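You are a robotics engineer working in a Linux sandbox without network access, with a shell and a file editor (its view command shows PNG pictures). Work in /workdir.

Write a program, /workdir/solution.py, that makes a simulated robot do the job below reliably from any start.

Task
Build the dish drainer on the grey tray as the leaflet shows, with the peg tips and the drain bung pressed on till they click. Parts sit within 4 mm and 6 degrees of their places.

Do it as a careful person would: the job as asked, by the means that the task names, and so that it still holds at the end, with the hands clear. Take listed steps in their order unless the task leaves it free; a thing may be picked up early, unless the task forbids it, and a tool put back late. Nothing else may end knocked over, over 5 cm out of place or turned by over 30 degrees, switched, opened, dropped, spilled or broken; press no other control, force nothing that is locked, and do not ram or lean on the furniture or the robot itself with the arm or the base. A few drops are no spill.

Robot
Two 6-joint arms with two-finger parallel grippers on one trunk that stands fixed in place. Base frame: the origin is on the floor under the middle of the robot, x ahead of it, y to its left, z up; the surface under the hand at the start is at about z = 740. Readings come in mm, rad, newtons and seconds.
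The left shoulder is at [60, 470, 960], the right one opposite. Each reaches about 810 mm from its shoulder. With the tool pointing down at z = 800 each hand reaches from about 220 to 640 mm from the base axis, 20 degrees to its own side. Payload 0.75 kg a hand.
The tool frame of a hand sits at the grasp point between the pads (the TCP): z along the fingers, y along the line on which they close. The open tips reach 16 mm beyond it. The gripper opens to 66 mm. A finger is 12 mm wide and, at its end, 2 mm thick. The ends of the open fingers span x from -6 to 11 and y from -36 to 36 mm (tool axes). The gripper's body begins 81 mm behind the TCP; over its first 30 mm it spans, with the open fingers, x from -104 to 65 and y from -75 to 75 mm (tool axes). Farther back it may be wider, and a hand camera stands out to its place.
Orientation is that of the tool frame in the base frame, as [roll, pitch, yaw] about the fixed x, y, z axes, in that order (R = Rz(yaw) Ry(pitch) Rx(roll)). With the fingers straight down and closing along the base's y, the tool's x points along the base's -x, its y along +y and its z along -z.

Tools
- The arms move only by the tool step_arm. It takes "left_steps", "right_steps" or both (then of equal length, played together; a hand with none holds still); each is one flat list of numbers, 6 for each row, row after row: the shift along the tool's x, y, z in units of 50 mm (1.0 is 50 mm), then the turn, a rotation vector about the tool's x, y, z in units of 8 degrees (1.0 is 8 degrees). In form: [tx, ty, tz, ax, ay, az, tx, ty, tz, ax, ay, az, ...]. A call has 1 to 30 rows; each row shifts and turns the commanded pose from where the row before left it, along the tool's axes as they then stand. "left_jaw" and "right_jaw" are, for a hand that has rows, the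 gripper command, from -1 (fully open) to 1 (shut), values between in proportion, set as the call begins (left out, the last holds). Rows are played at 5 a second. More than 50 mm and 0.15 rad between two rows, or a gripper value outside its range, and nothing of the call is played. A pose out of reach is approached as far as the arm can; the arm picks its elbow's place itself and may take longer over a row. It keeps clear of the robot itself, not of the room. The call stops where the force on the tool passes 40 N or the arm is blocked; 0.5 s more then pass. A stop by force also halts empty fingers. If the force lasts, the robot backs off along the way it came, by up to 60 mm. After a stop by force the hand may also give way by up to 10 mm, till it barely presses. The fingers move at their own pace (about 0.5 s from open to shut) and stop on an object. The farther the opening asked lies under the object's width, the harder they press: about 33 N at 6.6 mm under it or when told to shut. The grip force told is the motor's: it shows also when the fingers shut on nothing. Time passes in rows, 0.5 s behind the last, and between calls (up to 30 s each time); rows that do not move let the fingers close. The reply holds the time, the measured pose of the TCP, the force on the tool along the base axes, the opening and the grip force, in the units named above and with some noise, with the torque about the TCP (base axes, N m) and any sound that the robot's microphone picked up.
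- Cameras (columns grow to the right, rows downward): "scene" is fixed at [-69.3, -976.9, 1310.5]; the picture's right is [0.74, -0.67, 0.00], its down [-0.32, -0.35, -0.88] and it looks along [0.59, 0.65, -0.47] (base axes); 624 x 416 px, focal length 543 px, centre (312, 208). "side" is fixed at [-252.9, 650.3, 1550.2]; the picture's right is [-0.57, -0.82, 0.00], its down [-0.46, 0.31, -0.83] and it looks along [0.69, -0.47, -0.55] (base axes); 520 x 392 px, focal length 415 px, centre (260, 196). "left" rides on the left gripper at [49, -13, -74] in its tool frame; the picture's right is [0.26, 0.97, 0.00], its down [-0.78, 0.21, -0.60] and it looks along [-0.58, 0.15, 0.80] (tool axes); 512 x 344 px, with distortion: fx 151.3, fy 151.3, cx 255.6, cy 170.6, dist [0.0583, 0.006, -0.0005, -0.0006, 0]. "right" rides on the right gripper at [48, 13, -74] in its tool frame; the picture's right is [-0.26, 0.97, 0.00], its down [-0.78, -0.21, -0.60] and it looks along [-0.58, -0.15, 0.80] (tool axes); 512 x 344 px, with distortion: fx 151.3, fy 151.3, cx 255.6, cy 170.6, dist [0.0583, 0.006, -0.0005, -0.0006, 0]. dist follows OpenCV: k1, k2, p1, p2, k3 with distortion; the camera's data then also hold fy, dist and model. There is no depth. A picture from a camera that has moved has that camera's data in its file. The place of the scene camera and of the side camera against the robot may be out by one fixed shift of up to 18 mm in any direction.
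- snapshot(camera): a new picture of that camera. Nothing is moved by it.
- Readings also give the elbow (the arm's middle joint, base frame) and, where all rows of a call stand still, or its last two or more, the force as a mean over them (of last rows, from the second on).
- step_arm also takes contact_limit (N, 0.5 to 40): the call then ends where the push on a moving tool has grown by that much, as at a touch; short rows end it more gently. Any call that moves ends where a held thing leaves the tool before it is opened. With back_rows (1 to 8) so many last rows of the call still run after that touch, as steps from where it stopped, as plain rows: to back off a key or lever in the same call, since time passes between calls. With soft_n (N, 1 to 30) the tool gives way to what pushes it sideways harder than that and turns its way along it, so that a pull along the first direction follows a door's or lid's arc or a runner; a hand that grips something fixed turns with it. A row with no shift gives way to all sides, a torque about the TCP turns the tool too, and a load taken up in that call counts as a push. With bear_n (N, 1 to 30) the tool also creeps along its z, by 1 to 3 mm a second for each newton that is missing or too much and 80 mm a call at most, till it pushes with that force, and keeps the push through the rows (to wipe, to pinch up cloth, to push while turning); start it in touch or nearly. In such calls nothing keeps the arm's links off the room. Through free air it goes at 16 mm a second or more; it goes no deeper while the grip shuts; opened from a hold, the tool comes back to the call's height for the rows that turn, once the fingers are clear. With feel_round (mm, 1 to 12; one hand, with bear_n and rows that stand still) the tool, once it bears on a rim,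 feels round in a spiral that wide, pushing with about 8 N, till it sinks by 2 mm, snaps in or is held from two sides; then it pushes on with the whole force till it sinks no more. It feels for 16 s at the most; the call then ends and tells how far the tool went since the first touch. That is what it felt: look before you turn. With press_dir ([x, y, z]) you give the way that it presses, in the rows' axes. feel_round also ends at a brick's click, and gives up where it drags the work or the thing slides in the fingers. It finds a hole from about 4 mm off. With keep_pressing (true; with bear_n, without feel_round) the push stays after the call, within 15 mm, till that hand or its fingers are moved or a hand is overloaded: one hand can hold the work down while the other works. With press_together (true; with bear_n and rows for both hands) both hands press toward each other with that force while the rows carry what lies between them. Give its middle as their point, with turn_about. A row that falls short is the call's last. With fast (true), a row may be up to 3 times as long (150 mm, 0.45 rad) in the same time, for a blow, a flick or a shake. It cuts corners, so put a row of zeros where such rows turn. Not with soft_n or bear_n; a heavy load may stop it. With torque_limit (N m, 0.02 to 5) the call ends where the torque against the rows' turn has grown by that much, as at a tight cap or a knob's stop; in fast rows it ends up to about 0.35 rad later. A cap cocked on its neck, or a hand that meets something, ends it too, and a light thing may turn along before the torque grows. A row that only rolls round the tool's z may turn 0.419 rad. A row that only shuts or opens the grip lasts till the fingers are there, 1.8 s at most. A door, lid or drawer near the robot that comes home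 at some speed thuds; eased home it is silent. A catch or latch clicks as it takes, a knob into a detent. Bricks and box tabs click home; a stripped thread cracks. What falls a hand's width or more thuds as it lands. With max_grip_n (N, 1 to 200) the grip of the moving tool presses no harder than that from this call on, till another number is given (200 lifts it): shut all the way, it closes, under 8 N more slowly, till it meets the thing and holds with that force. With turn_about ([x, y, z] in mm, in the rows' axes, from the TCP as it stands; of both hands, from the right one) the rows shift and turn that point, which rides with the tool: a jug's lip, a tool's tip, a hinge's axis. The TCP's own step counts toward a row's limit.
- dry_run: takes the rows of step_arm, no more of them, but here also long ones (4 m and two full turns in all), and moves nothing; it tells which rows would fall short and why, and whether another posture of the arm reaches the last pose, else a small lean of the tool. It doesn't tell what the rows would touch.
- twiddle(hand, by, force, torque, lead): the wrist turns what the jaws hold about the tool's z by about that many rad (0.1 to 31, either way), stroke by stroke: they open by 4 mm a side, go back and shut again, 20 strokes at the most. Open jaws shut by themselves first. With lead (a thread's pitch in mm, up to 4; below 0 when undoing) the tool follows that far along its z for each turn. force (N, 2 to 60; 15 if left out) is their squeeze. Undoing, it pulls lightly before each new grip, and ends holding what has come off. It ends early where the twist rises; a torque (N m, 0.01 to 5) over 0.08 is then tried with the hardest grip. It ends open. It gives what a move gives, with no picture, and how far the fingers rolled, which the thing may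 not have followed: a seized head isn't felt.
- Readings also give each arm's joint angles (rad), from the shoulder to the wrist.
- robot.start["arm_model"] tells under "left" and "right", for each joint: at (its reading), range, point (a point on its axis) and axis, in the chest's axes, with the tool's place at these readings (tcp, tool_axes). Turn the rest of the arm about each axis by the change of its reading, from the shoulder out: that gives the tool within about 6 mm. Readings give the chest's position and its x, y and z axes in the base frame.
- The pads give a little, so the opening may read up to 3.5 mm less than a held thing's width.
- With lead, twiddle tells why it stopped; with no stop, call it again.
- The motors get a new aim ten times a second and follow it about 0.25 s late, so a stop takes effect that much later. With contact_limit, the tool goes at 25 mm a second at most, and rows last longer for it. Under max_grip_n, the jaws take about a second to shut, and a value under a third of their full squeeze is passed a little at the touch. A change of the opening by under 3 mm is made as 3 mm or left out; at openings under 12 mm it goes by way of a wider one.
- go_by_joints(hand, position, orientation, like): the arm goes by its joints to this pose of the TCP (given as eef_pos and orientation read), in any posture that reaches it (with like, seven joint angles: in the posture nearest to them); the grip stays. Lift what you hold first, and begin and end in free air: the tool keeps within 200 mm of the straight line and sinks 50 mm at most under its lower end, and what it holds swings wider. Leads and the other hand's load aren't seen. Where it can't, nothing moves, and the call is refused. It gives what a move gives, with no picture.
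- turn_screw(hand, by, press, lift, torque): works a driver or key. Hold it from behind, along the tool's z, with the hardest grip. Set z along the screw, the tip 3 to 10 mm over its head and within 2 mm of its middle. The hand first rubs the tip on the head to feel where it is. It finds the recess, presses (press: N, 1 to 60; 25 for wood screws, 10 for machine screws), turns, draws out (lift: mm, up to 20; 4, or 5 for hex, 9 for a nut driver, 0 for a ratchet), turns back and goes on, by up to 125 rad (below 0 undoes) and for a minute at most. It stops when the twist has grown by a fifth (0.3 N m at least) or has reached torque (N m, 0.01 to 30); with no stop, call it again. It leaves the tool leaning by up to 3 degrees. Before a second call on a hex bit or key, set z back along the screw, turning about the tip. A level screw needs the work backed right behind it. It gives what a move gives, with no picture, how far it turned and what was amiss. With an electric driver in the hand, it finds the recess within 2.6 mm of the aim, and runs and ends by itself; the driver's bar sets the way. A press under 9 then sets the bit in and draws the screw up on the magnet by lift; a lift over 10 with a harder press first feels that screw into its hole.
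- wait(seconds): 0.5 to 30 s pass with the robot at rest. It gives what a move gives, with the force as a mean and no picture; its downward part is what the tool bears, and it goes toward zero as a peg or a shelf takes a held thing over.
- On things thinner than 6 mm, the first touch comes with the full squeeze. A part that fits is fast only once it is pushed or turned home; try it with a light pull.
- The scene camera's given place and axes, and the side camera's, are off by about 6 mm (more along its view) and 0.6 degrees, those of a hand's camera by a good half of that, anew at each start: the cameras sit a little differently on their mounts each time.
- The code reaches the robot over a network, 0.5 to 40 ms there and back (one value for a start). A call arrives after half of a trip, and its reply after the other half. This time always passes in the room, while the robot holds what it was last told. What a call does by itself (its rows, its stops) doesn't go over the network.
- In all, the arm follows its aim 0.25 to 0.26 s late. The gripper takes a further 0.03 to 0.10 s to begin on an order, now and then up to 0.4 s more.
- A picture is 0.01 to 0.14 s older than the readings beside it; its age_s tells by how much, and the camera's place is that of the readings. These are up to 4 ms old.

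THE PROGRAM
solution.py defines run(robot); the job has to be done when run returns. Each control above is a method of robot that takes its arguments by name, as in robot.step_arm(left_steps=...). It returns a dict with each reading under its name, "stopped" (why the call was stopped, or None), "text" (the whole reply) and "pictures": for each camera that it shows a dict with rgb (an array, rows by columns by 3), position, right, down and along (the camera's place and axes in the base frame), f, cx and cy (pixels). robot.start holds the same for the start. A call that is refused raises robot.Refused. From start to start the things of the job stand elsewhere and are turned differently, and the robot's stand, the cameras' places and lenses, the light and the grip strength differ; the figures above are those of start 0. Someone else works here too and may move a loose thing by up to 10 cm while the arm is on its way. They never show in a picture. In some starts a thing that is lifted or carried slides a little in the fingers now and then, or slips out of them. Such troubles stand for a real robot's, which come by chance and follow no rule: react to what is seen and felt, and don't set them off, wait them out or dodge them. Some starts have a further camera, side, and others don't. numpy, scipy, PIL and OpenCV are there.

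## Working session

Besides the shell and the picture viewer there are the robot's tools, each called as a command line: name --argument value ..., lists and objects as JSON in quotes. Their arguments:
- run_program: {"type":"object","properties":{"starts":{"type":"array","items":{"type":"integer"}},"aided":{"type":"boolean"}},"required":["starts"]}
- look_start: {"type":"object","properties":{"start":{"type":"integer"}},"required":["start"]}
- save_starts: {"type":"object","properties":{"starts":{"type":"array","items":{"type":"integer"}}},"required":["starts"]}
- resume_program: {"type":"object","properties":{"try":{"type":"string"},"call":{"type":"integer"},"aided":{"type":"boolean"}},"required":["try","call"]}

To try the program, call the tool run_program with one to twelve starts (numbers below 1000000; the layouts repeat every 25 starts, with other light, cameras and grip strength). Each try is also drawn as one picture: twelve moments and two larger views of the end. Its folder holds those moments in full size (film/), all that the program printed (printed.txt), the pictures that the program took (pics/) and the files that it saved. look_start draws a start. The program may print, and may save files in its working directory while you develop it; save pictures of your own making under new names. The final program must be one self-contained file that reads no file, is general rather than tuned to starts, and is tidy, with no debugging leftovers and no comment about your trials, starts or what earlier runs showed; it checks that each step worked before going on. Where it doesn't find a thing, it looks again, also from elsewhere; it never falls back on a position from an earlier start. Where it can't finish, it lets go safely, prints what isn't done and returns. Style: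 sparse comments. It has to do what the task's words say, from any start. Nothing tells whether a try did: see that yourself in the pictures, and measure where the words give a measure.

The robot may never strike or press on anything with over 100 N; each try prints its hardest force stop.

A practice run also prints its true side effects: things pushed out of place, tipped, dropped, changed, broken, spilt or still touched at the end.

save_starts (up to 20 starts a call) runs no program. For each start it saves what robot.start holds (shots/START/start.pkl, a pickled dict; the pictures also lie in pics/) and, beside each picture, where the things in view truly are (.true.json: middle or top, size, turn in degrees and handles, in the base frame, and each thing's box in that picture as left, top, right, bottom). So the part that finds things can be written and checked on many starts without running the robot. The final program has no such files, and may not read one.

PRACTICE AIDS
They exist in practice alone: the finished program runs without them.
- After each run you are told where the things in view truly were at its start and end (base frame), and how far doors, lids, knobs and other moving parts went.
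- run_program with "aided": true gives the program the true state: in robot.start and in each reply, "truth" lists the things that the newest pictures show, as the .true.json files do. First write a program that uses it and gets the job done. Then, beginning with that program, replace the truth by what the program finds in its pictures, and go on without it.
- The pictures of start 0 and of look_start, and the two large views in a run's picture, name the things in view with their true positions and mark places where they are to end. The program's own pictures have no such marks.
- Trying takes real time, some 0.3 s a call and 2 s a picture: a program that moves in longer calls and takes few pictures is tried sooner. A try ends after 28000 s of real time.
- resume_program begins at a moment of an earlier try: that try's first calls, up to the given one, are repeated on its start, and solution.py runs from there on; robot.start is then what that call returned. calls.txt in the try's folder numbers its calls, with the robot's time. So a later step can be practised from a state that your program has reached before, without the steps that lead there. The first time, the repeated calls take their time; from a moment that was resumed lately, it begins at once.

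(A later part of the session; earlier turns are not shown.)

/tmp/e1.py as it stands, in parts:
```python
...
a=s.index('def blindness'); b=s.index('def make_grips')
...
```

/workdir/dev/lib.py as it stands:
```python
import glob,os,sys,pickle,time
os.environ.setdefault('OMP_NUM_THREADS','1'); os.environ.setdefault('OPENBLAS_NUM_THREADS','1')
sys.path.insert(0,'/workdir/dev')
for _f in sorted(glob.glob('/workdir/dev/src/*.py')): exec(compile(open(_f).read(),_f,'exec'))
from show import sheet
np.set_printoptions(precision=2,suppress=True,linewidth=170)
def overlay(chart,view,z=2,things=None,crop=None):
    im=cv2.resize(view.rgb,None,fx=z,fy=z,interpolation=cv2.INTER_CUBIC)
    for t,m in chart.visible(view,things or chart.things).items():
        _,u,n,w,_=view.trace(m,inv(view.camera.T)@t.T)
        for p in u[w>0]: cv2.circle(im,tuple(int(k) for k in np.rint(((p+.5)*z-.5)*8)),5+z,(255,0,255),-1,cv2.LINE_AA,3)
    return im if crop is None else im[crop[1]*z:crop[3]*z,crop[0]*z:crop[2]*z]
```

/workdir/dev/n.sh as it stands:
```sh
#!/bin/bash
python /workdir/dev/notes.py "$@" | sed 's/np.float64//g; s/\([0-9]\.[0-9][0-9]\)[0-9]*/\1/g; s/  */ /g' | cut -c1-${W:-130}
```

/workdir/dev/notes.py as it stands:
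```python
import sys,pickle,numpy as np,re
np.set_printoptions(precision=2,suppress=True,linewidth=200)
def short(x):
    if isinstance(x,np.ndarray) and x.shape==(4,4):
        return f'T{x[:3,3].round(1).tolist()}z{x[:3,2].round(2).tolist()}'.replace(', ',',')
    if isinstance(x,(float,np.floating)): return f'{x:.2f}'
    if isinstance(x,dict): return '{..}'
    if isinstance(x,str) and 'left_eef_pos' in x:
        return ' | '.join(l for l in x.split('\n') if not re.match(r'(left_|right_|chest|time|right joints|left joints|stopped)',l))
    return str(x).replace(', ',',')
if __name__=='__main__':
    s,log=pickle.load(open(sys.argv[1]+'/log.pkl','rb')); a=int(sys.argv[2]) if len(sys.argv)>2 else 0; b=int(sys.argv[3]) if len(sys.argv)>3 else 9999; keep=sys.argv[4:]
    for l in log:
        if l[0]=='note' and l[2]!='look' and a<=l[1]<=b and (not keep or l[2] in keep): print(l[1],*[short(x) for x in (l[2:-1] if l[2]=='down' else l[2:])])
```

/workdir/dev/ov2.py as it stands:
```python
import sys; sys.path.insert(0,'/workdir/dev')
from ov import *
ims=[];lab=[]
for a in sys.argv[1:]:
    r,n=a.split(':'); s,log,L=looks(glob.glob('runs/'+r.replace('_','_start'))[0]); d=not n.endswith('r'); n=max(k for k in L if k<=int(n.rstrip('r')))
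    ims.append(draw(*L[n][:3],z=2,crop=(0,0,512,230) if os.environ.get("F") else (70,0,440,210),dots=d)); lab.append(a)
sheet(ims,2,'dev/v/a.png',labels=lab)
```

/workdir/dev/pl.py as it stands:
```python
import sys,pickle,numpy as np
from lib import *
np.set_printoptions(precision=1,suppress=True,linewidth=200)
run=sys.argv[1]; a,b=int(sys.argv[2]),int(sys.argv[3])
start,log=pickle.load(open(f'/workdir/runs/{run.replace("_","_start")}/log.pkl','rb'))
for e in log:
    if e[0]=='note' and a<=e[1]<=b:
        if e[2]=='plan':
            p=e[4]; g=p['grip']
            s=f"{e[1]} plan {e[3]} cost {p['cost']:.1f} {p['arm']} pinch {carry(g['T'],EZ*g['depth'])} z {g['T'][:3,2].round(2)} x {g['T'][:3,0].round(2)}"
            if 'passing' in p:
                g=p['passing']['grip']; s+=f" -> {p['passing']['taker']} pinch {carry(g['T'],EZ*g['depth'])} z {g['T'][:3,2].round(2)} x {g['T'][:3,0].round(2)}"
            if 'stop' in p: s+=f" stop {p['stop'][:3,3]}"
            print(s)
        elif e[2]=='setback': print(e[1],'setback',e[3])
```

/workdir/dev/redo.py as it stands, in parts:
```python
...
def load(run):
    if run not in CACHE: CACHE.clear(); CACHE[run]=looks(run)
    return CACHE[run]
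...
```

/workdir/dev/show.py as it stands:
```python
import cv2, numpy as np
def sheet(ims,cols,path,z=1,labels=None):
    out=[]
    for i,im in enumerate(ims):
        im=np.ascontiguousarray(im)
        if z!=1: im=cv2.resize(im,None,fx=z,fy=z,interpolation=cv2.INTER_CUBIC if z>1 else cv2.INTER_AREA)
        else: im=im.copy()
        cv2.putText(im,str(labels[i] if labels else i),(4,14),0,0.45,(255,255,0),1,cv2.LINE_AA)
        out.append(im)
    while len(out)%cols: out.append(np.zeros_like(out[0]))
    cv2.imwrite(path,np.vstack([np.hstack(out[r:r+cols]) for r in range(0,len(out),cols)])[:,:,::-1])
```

View /workdir/dev/v/a.png

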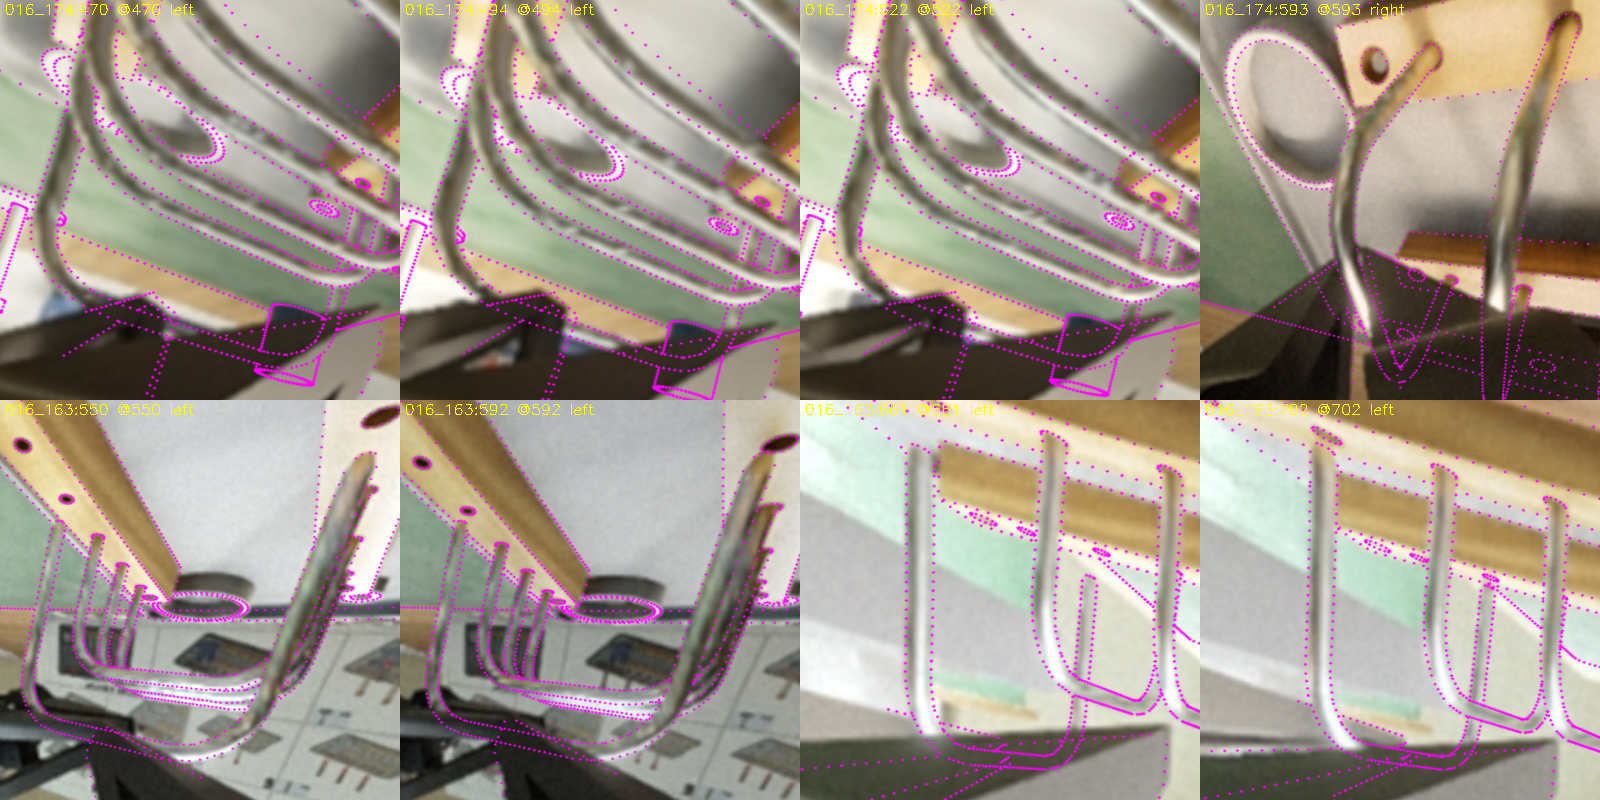

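```bash
cd /workdir; python dev/h28.py 016_153 335 600 | cut -c1-260; W=150 bash dev/n.sh runs/016_start153 345 600 find; cd dev; python pl.py 016_153 335 600 | grep plan | cut -c1-200; cd ..;  F=1 python dev/ov2.py 016_153:349 016_153:360 016_153:420 016_153:426 016_153:453 016_153:595
```

```text
 335 released hoop

335 plan hoop 10.7 left pass
 [349 -0.0,-0.0,0.0 m0.63] 350 setback the hoop slipped out

414 plan hoop 28.7 right pass
 [425 0.0,-0.0,0.0 m0.39] 427 setback the hoop is caught

438 plan hoop 29.1 right pass
 [452 0.0,0.0,0.0 m0.40] 454 setback the hoop is caught

465 plan hoop 28.0 right pass
 478 setback the grip missed the hoop

492 plan hoop 28.4 right pass
 505 setback the hoop slipped out

519 plan hoop 30.9 right pass
 [530 0.0,0.0,0.0 m0.40] 532 setback the hoop is caught

543 plan hoop 30.1 right pass
 556 setback the grip missed the hoop

570 plan hoop 25.2 right pass
 572 setback the hoop is not where it was

582 plan hoop 29.9 right pass
 [594 0.0,-0.0,-0.0 m0.47] 596 setback the hoop is caught

358 find hoop 9 0.69 T[469.9,-19.8,753.8]z[-0.06,-1.0,0.03] 3
363 find hoop 9 0.40 T[421.1,-186.5,753.9]z[0.01,1.0,-0.0] 2
363 find hoop 9 0.43 T[422.1,-189.7,753.9]z[0.01,1.0,-0.01] 5
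367 find hoop 9 0.45 T[424.3,-196.2,756.0]z[0.01,1.0,0.07] 2
367 find hoop 9 0.56 T[424.6,-196.4,756.0]z[0.0,1.0,0.07] 7
371 find hoop 9 0.61 T[424.8,-196.2,756.0]z[0.0,1.0,0.07] 2
405 find hoop 9 0.67 T[534.1,-189.3,753.9]z[-0.02,1.0,-0.0] 25
410 find hoop 9 0.64 T[531.0,-195.9,755.0]z[-0.01,1.0,0.07] 2
410 find hoop 9 0.72 T[531.5,-195.8,755.0]z[-0.01,1.0,0.07] 27
414 find hoop 9 0.70 T[530.6,-192.9,755.1]z[-0.01,1.0,0.07] 2
438 find tray 15 1.02 T[468.6,-269.0,751.2]z[-0.01,-0.0,1.0] 3
465 find tray 15 1.03 T[467.7,-271.6,751.3]z[-0.01,-0.0,1.0] 3
488 find hoop 9 0.82 T[523.7,-202.7,758.5]z[0.0,1.0,0.04] 3
492 find hoop 9 0.67 T[521.1,-199.1,758.6]z[0.01,1.0,0.04] 2
515 find hoop 9 0.62 T[524.8,-202.0,756.1]z[-0.0,1.0,0.07] 3
519 find hoop 9 0.80 T[524.9,-197.9,756.3]z[-0.01,1.0,0.07] 2
543 find tray 15 1.21 T[467.1,-272.6,751.1]z[-0.01,0.0,1.0] 3
566 find hoop 9 0.84 T[526.4,-202.7,762.9]z[0.01,1.0,-0.03] 3
570 find hoop 9 0.89 T[526.4,-202.4,762.9]z[0.01,1.0,-0.03] 2
582 find hoop 9 0.97 T[526.5,-202.7,762.8]z[0.01,1.0,-0.03] 3
335 plan hoop cost 10.7 left pinch [18.  0. 88.] z [-0.7  0.  -0.7] x [-0.7  0.   0.7] -> right pinch [-18.   0.  88.] z [ 0.5 -0.3 -0.8] x [-0.9 -0.2 -0.5]
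414 plan hoop cost 28.7 right pinch [-18.   0.  88.] z [-0.3 -1.  -0. ] x [-1.   0.3  0. ] -> left pinch [ 0.  0. 88.] z [ 0.7 -0.2 -0.7] x [-0.7 -0.2 -0.7]
438 plan hoop cost 29.1 right pinch [ 0.  0. 88.] z [ 0. -1. -0.] x [-1. -0. -0.] -> left pinch [-18.   0.  88.] z [ 0.5 -0.3 -0.8] x [-0.9 -0.2 -0.5]
465 plan hoop cost 28.0 right pinch [-18.   0.  88.] z [ 0. -1. -0.] x [-1. -0. -0.] -> left pinch [ 0.  0. 88.] z [ 0.5 -0.3 -0.8] x [-0.9 -0.2 -0.5]
492 plan hoop cost 28.4 right pinch [18.  0. 88.] z [ 0.  1. -0.] x [-1.  0. -0.] -> left pinch [ 0.  0. 88.] z [ 0.5 -0.3 -0.8] x [-0.9 -0.2 -0.5]
519 plan hoop cost 30.9 right pinch [ 0.  0. 88.] z [ 0. -1. -0.] x [-1. -0. -0.] -> left pinch [-18.   0.  88.] z [ 0.5 -0.3 -0.8] x [-0.9 -0.2 -0.5]
543 plan hoop cost 30.1 right pinch [-18.   0.  88.] z [ 0. -1. -0.] x [-1. -0. -0.] -> left pinch [ 0.  0. 88.] z [ 0.5 -0.3 -0.8] x [-0.9 -0.2 -0.5]
570 plan hoop cost 25.2 right pinch [18.  0. 88.] z [ 0.3  1.  -0. ] x [-1.   0.3 -0. ] -> left pinch [-18.   0.  88.] z [ 0.5 -0.3 -0.8] x [-0.9 -0.2 -0.5]
582 plan hoop cost 29.9 right pinch [ 0.  0. 88.] z [ 0.  1. -0.] x [-1.  0. -0.] -> left pinch [-18.   0.  88.] z [ 0.5 -0.3 -0.8] x [-0.9 -0.2 -0.5]
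```

View /workdir/dev/v/a.png

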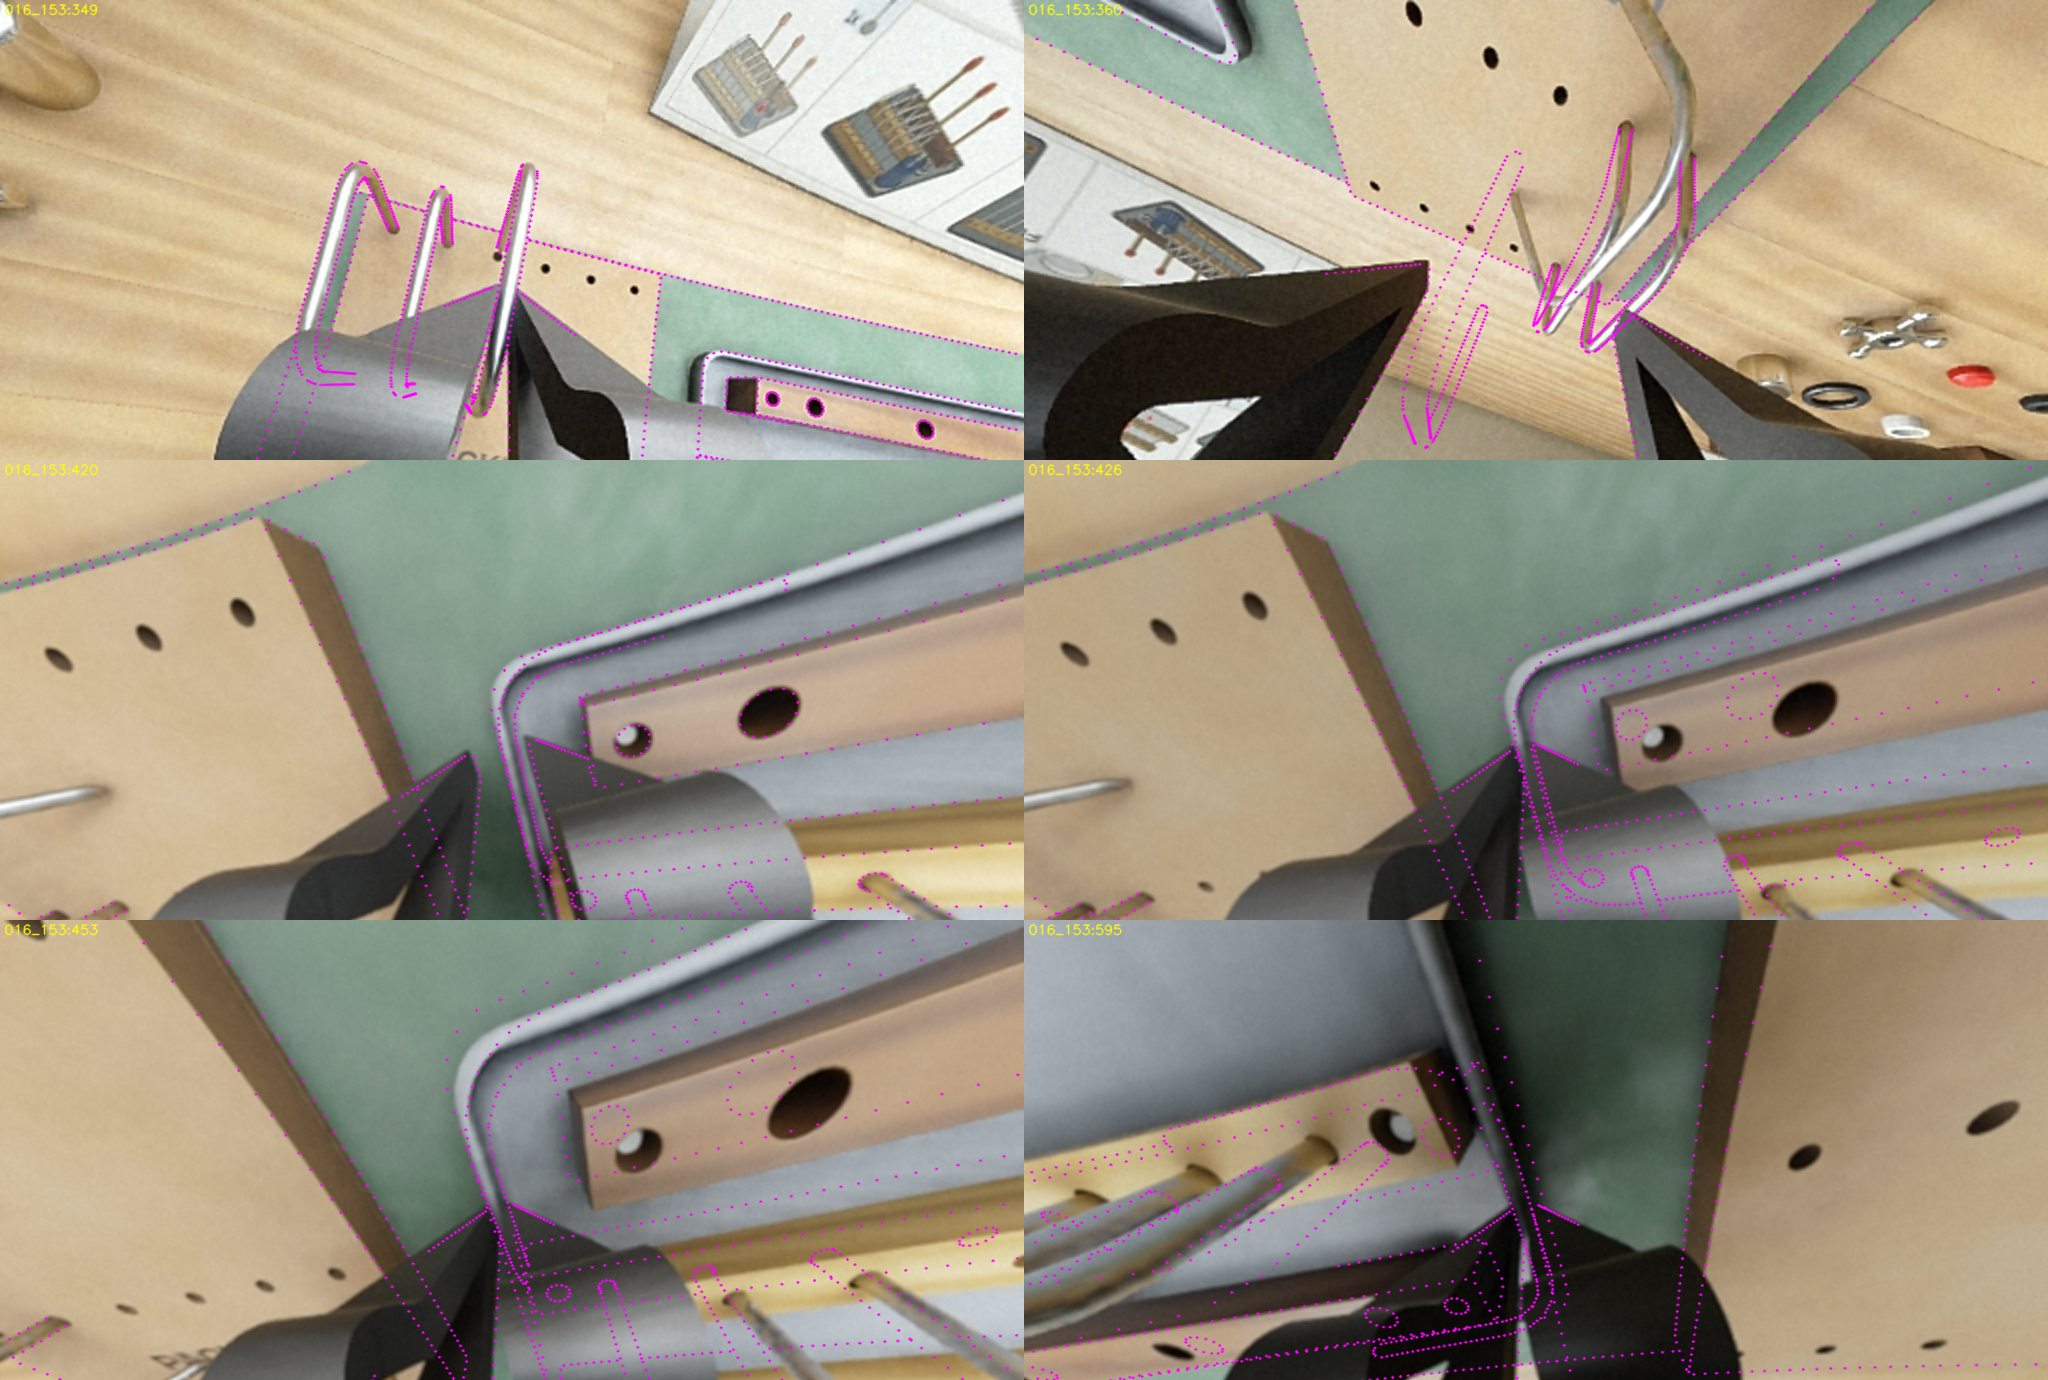

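```bash
cd /workdir; cat > dev/h29.py <<'EOF'
# all drops
import sys; sys.path.insert(0,'/workdir/dev')
from lib import *
for run in sys.argv[1:]:
    if not os.path.exists(run+'/log.pkl'): continue
    s,log=pickle.load(open(run+'/log.pkl','rb')); out=[]; picks=0; prev={'left':None,'right':None}
    for i,l in enumerate(log):
        if l[0]=='call' and 'left_width' in l[4]: rep=l[4]; call=l
        if l[0]!='note': continue
        if l[2]=='look':
            st=l[4]
            for h,A in st['arms'].items():
                if A['held'] is not None and A['held']!=prev[h]: picks+=1; t0=rep['time']; n0=l[1]; p0=np.array(rep[h+'_eef_pos'])
                prev[h]=A['held']
        if l[2]=='plan': arm=l[4]['arm']; pn=l[1]
        if l[2]=='setback' and 'slipped' in l[3]:
            held=[h for h in prev if prev[h] is not None]; h=held[0] if held else arm
            F=[x for x in log[i:] if x[0]=='note' and x[2] in('find','plan')]; k=next((j for j,x in enumerate(F) if x[2]=='plan'),len(F))
            out.append(f"{l[1]} {l[3][4:-12]} pick#{picks} {'+%d'%(l[1]-n0) if held else 'at lift'} z{rep[h+'_eef_pos'][2]:.0f}"+(f" -> {F[k-1][5]:.2f} {F[k-1][6][:3,3].round()}" if k else ''))
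    if out: print(run[5:8],run[14:],'picks',picks,' | '.join(out))
EOF
python dev/h29.py runs/01[23456]_start* | sed 's/  */ /g' | cut -c1-330; python dev/h28.py 016_168 386 500 | cut -c1-260;  W=130 bash dev/n.sh runs/016_start168 386 900 find setback; cd dev; python pl.py 016_168 386 500 | grep plan | cut -c1-200
```

```text
012 54 picks 23 1406 hoop pick#15 +193 z874 -> 0.74 [ 431. -245. 785.]
012 67 picks 24 1218 bung pick#21 at lift z792 -> 0.89 [ 296. -648. 743.]
012 68 picks 14 724 hoop pick#14 +1 z968 -> 0.53 [ 467. -580. 754.]
012 73 picks 13 910 hoop pick#13 +1 z987 -> 0.67 [509. -51. 752.]
013 96 picks 24 1161 peg pick#24 +1 z982
014 108 picks 25 431 hoop pick#8 +62 z961 -> 0.77 [288. 11. 764.]
014 112 picks 20 70 hoop rail pick#1 +1 z862 -> 1.15 [ 412. -513. 753.] | 91 hoop rail pick#2 +1 z861 -> 1.05 [ 434. -228. 757.]
015 143 picks 26 801 bung pick#21 +83 z908 -> 0.91 [ 604. -356. 766.]
016 153 picks 13 180 peg rail pick#3 at lift z805 -> 0.98 [ 505. -589. 751.] | 350 hoop pick#9 +1 z929 -> 0.70 [ 531. -193. 755.] | 505 hoop pick#11 at lift z808 -> 0.80 [ 525. -198. 756.]
016 158 picks 14 66 hoop rail pick#0 at lift z802 -> 1.15 [ 471. -418. 751.]
016 163 picks 21 209 peg rail pick#7 +3 z806 -> 1.02 [ 437. -111. 756.]
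016 168 picks 14 68 hoop rail pick#1 +1 z892 -> 1.19 [ 471. -517. 754.] | 488 hoop pick#12 +90 z1019 -> 0.98 [346. 10. 756.]
 386 released hoop

386 plan hoop 11.0 left pass
 [398 0.0,-0.0,0.0 m0.49] [400 21.7,-4.2,15.5 m0.50] [403w 21.7,-4.2,15.5 m0.21] 403 setback the holder is not where it was
 [419 21.6,-4.2,14.4 m0.30] [421 21.5,-4.2,14.4 m0.33] [423 21.6,-4.2,14.5 m0.24] [425 21.8,-4.4,14.5 m0.27] [427 21.9,-4.5,14.5 m0.15] [429 21.9,-4.5,14.5 m0.26]
454 plan hoop 20.0 left pass
 [457 0.0,-0.0,0.0 m0.26] side1 [459w 0.0,-0.0,0.0 m0.14] [462w 0.0,-0.0,-0.0 m0.13] [464w 0.0,-0.0,-0.0 m0.12] [467w 0.0,-0.0,-0.0 m0.09] 479 setback the grip missed the hoop

486 plan hoop 22.3 left pass
 488 setback the hoop slipped out

496 plan hoop 19.2 left pass
 498 setback the tip is not where it was

403 setback the holder is not where it was
416 find holder 5 0.19 T[382.4,-25.6,753.0]z[-0.0,0.0,1.0] 3
450 find holder 5 0.31 T[417.0,-203.5,753.1]z[0.0,0.0,1.0] 19
454 find holder 5 0.40 T[425.7,-297.3,753.1]z[-0.0,0.0,1.0] 2
454 find holder 5 0.27 T[417.2,-204.0,753.1]z[0.0,-0.0,1.0] 21
479 setback the grip missed the hoop
488 setback the hoop slipped out
496 find hoop 11 0.98 T[346.0,9.9,756.1]z[0.71,0.7,0.0] 3
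498 setback the tip is not where it was
506 find tip 21 0.44 T[264.1,158.8,752.1]z[0.02,-0.96,0.27] 3
510 find tip 21 0.37 T[252.9,163.0,754.3]z[0.99,0.06,0.15] 2
510 find tip 21 0.39 T[252.8,162.9,754.3]z[0.99,0.05,0.15] 5
514 find tip 21 0.40 T[278.0,173.7,752.9]z[-1.0,0.0,-0.05] 2
514 find tip 21 0.32 T[265.6,163.7,758.6]z[-0.91,-0.03,-0.42] 7
518 find tip 21 0.34 T[264.7,163.3,758.5]z[-0.91,-0.03,-0.41] 2
551 find tip 21 1.02 T[391.2,-64.8,753.0]z[-0.0,0.0,1.0] 25
555 find tip 21 1.02 T[391.4,-64.2,753.1]z[-0.0,-0.0,1.0] 2
562 find tip 22 0.37 T[257.4,210.0,752.6]z[1.0,0.01,0.04] 3
566 find tip 22 0.34 T[251.5,233.0,752.1]z[0.96,0.03,0.27] 2
566 find tip 22 0.29 T[251.5,226.8,752.0]z[0.96,0.04,0.27] 5
599 find tip 22 0.40 T[643.8,-334.6,753.0]z[0.87,-0.01,0.5] 21
603 find tip 22 0.29 T[644.2,-338.4,753.1]z[0.87,-0.01,0.5] 2
603 find tip 22 0.38 T[530.0,-111.6,753.4]z[-0.0,0.0,1.0] 23
607 find tip 22 0.35 T[559.5,-109.5,767.1]z[-0.97,-0.19,-0.17] 2
607 find tip 22 0.34 T[528.4,-110.5,753.4]z[-0.0,-0.0,1.0] 25
611 find tip 22 0.49 T[486.5,-93.4,765.2]z[-0.02,-0.96,-0.26] 2
618 find tip 23 0.38 T[278.9,229.0,753.5]z[-1.0,-0.02,-0.07] 3
622 find tip 23 0.32 T[255.1,249.3,754.6]z[0.98,0.02,0.21] 2
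622 find tip 23 0.31 T[252.4,243.0,754.5]z[0.98,0.03,0.21] 5
626 find tip 23 0.34 T[245.6,241.9,752.4]z[0.97,0.06,0.24] 2
626 find tip 23 0.25 T[250.4,241.7,752.6]z[0.97,0.07,0.23] 7
659 find tip 23 0.40 T[631.3,-340.5,761.9]z[0.71,-0.09,0.7] 23
663 find tip 23 0.29 T[648.1,-345.0,752.6]z[0.95,-0.16,0.28] 2
663 find tip 23 0.47 T[531.1,-326.7,762.2]z[0.88,-0.01,0.48] 25
667 find tip 23 0.48 T[528.8,-379.5,763.6]z[0.96,0.0,0.29] 2
667 find tip 23 0.30 T[536.0,-182.9,760.4]z[0.66,0.2,0.72] 27
671 find tip 23 0.42 T[559.9,-228.6,766.5]z[-0.96,0.03,-0.29] 2
727 setback the peg is not where it was
735 find peg 12 0.74 T[262.6,-194.1,749.2]z[-0.0,-1.0,-0.0] 3
739 find peg 12 0.85 T[331.9,-239.6,766.0]z[-0.03,-1.0,0.02] 2
741 setback the peg is not where it was
749 find peg 13 0.73 T[262.7,-194.8,749.2]z[-0.0,-1.0,0.0] 3
753 find peg 13 0.71 T[307.9,-226.9,759.3]z[-0.0,-1.0,-0.0] 2
755 setback the peg is not where it was
763 find peg 13 0.51 T[330.4,-283.9,759.3]z[-0.02,-1.0,0.0] 3
767 find peg 13 0.50 T[328.4,-282.3,759.3]z[-0.02,-1.0,-0.0] 2
767 find peg 13 0.53 T[335.8,-281.9,759.4]z[-0.03,-1.0,-0.0] 5
771 find peg 13 0.43 T[328.4,-280.1,759.4]z[-0.01,-1.0,-0.0] 2
771 find peg 13 0.48 T[332.0,-165.9,759.3]z[-0.01,-1.0,0.0] 7
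775 find peg 13 0.65 T[333.3,-89.3,759.3]z[-0.02,-1.0,0.0] 2
809 find peg 13 0.61 T[332.5,-119.4,759.3]z[-0.02,-1.0,0.0] 25
813 find peg 13 0.57 T[332.6,-126.2,759.3]z[-0.02,-1.0,0.0] 2
813 find peg 13 0.65 T[332.6,-119.0,759.3]z[-0.02,-1.0,0.0] 27
817 find peg 13 0.66 T[263.4,-110.2,749.3]z[-0.0,-1.0,-0.0] 2
817 find peg 13 0.62 T[332.3,-132.0,759.3]z[-0.02,-1.0,0.0] 29
821 find peg 13 0.80 T[263.9,-99.6,749.3]z[0.0,-1.0,-0.0] 2
825 setback the peg is not where it was
833 find peg 14 0.66 T[262.8,12.9,747.4]z[0.0,-1.0,-0.03] 3
837 find peg 14 0.61 T[304.7,64.2,759.3]z[-0.01,-1.0,0.0] 2
837 find peg 14 0.63 T[333.2,-133.1,759.3]z[-0.02,-1.0,0.0] 5
841 find peg 14 0.58 T[332.4,-132.0,759.3]z[-0.02,-1.0,0.0] 2
841 find peg 14 0.58 T[332.4,-131.8,759.5]z[-0.02,-1.0,0.0] 7
845 find peg 14 0.58 T[332.3,-132.0,759.5]z[-0.02,-1.0,0.0] 2
879 find peg 14 0.64 T[332.3,-132.1,759.7]z[-0.02,-1.0,0.0] 25
883 find peg 14 0.56 T[333.1,-95.1,759.4]z[-0.02,-1.0,0.0] 2
883 find peg 14 0.68 T[333.1,-95.0,759.4]z[-0.02,-1.0,0.0] 27
887 find peg 14 0.65 T[332.4,-133.4,759.4]z[-0.02,-1.0,0.0] 2
887 find peg 14 0.61 T[332.4,-131.9,759.4]z[-0.02,-1.0,-0.0] 29
891 find peg 14 0.55 T[332.5,-133.0,759.4]z[-0.02,-1.0,0.0] 2
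891 setback no peg can be brought there
386 plan hoop cost 11.0 left pinch [-41.2   0.   81.2] z [ 0.1 -0.6 -0.8] x [-0.9  0.3 -0.3] -> right pinch [18.  0. 88.] z [ 0.3  0.6 -0.7] x [-1.   0.2 -0.2]
454 plan hoop cost 20.0 left pinch [-41.    0.4  83.2] z [-0.2 -0.4 -0.9] x [-0.9  0.5 -0.1] -> right pinch [-48.   0.  52.] z [-0.4  0.8 -0.5] x [-0.2  0.4  0.9]
486 plan hoop cost 22.3 left pinch [-41.    0.5  83.2] z [-0.2 -0.4 -0.9] x [-0.9  0.5 -0.1] -> right pinch [-48.   0.  52.] z [-0.4  0.8 -0.5] x [-0.2  0.4  0.9]
496 plan hoop cost 19.2 left pinch [-18.   0.  88.] z [ 0.  1. -0.] x [-1.  0. -0.] -> right pinch [18.  0. 88.] z [ 0.  -0.3 -0.9] x [-1. -0. -0.]
```

```bash
cd /workdir; F=1 python dev/ov2.py 016_168:397 016_168:402 016_168:406 016_168:478 016_168:487 016_168:497; python -c "
import cv2; a=cv2.imread('dev/v/a.png'); cv2.imwrite('dev/v/a.png',cv2.resize(a,None,fx=.7,fy=.7,interpolation=cv2.INTER_AREA))"
```

```text
(no output)
```

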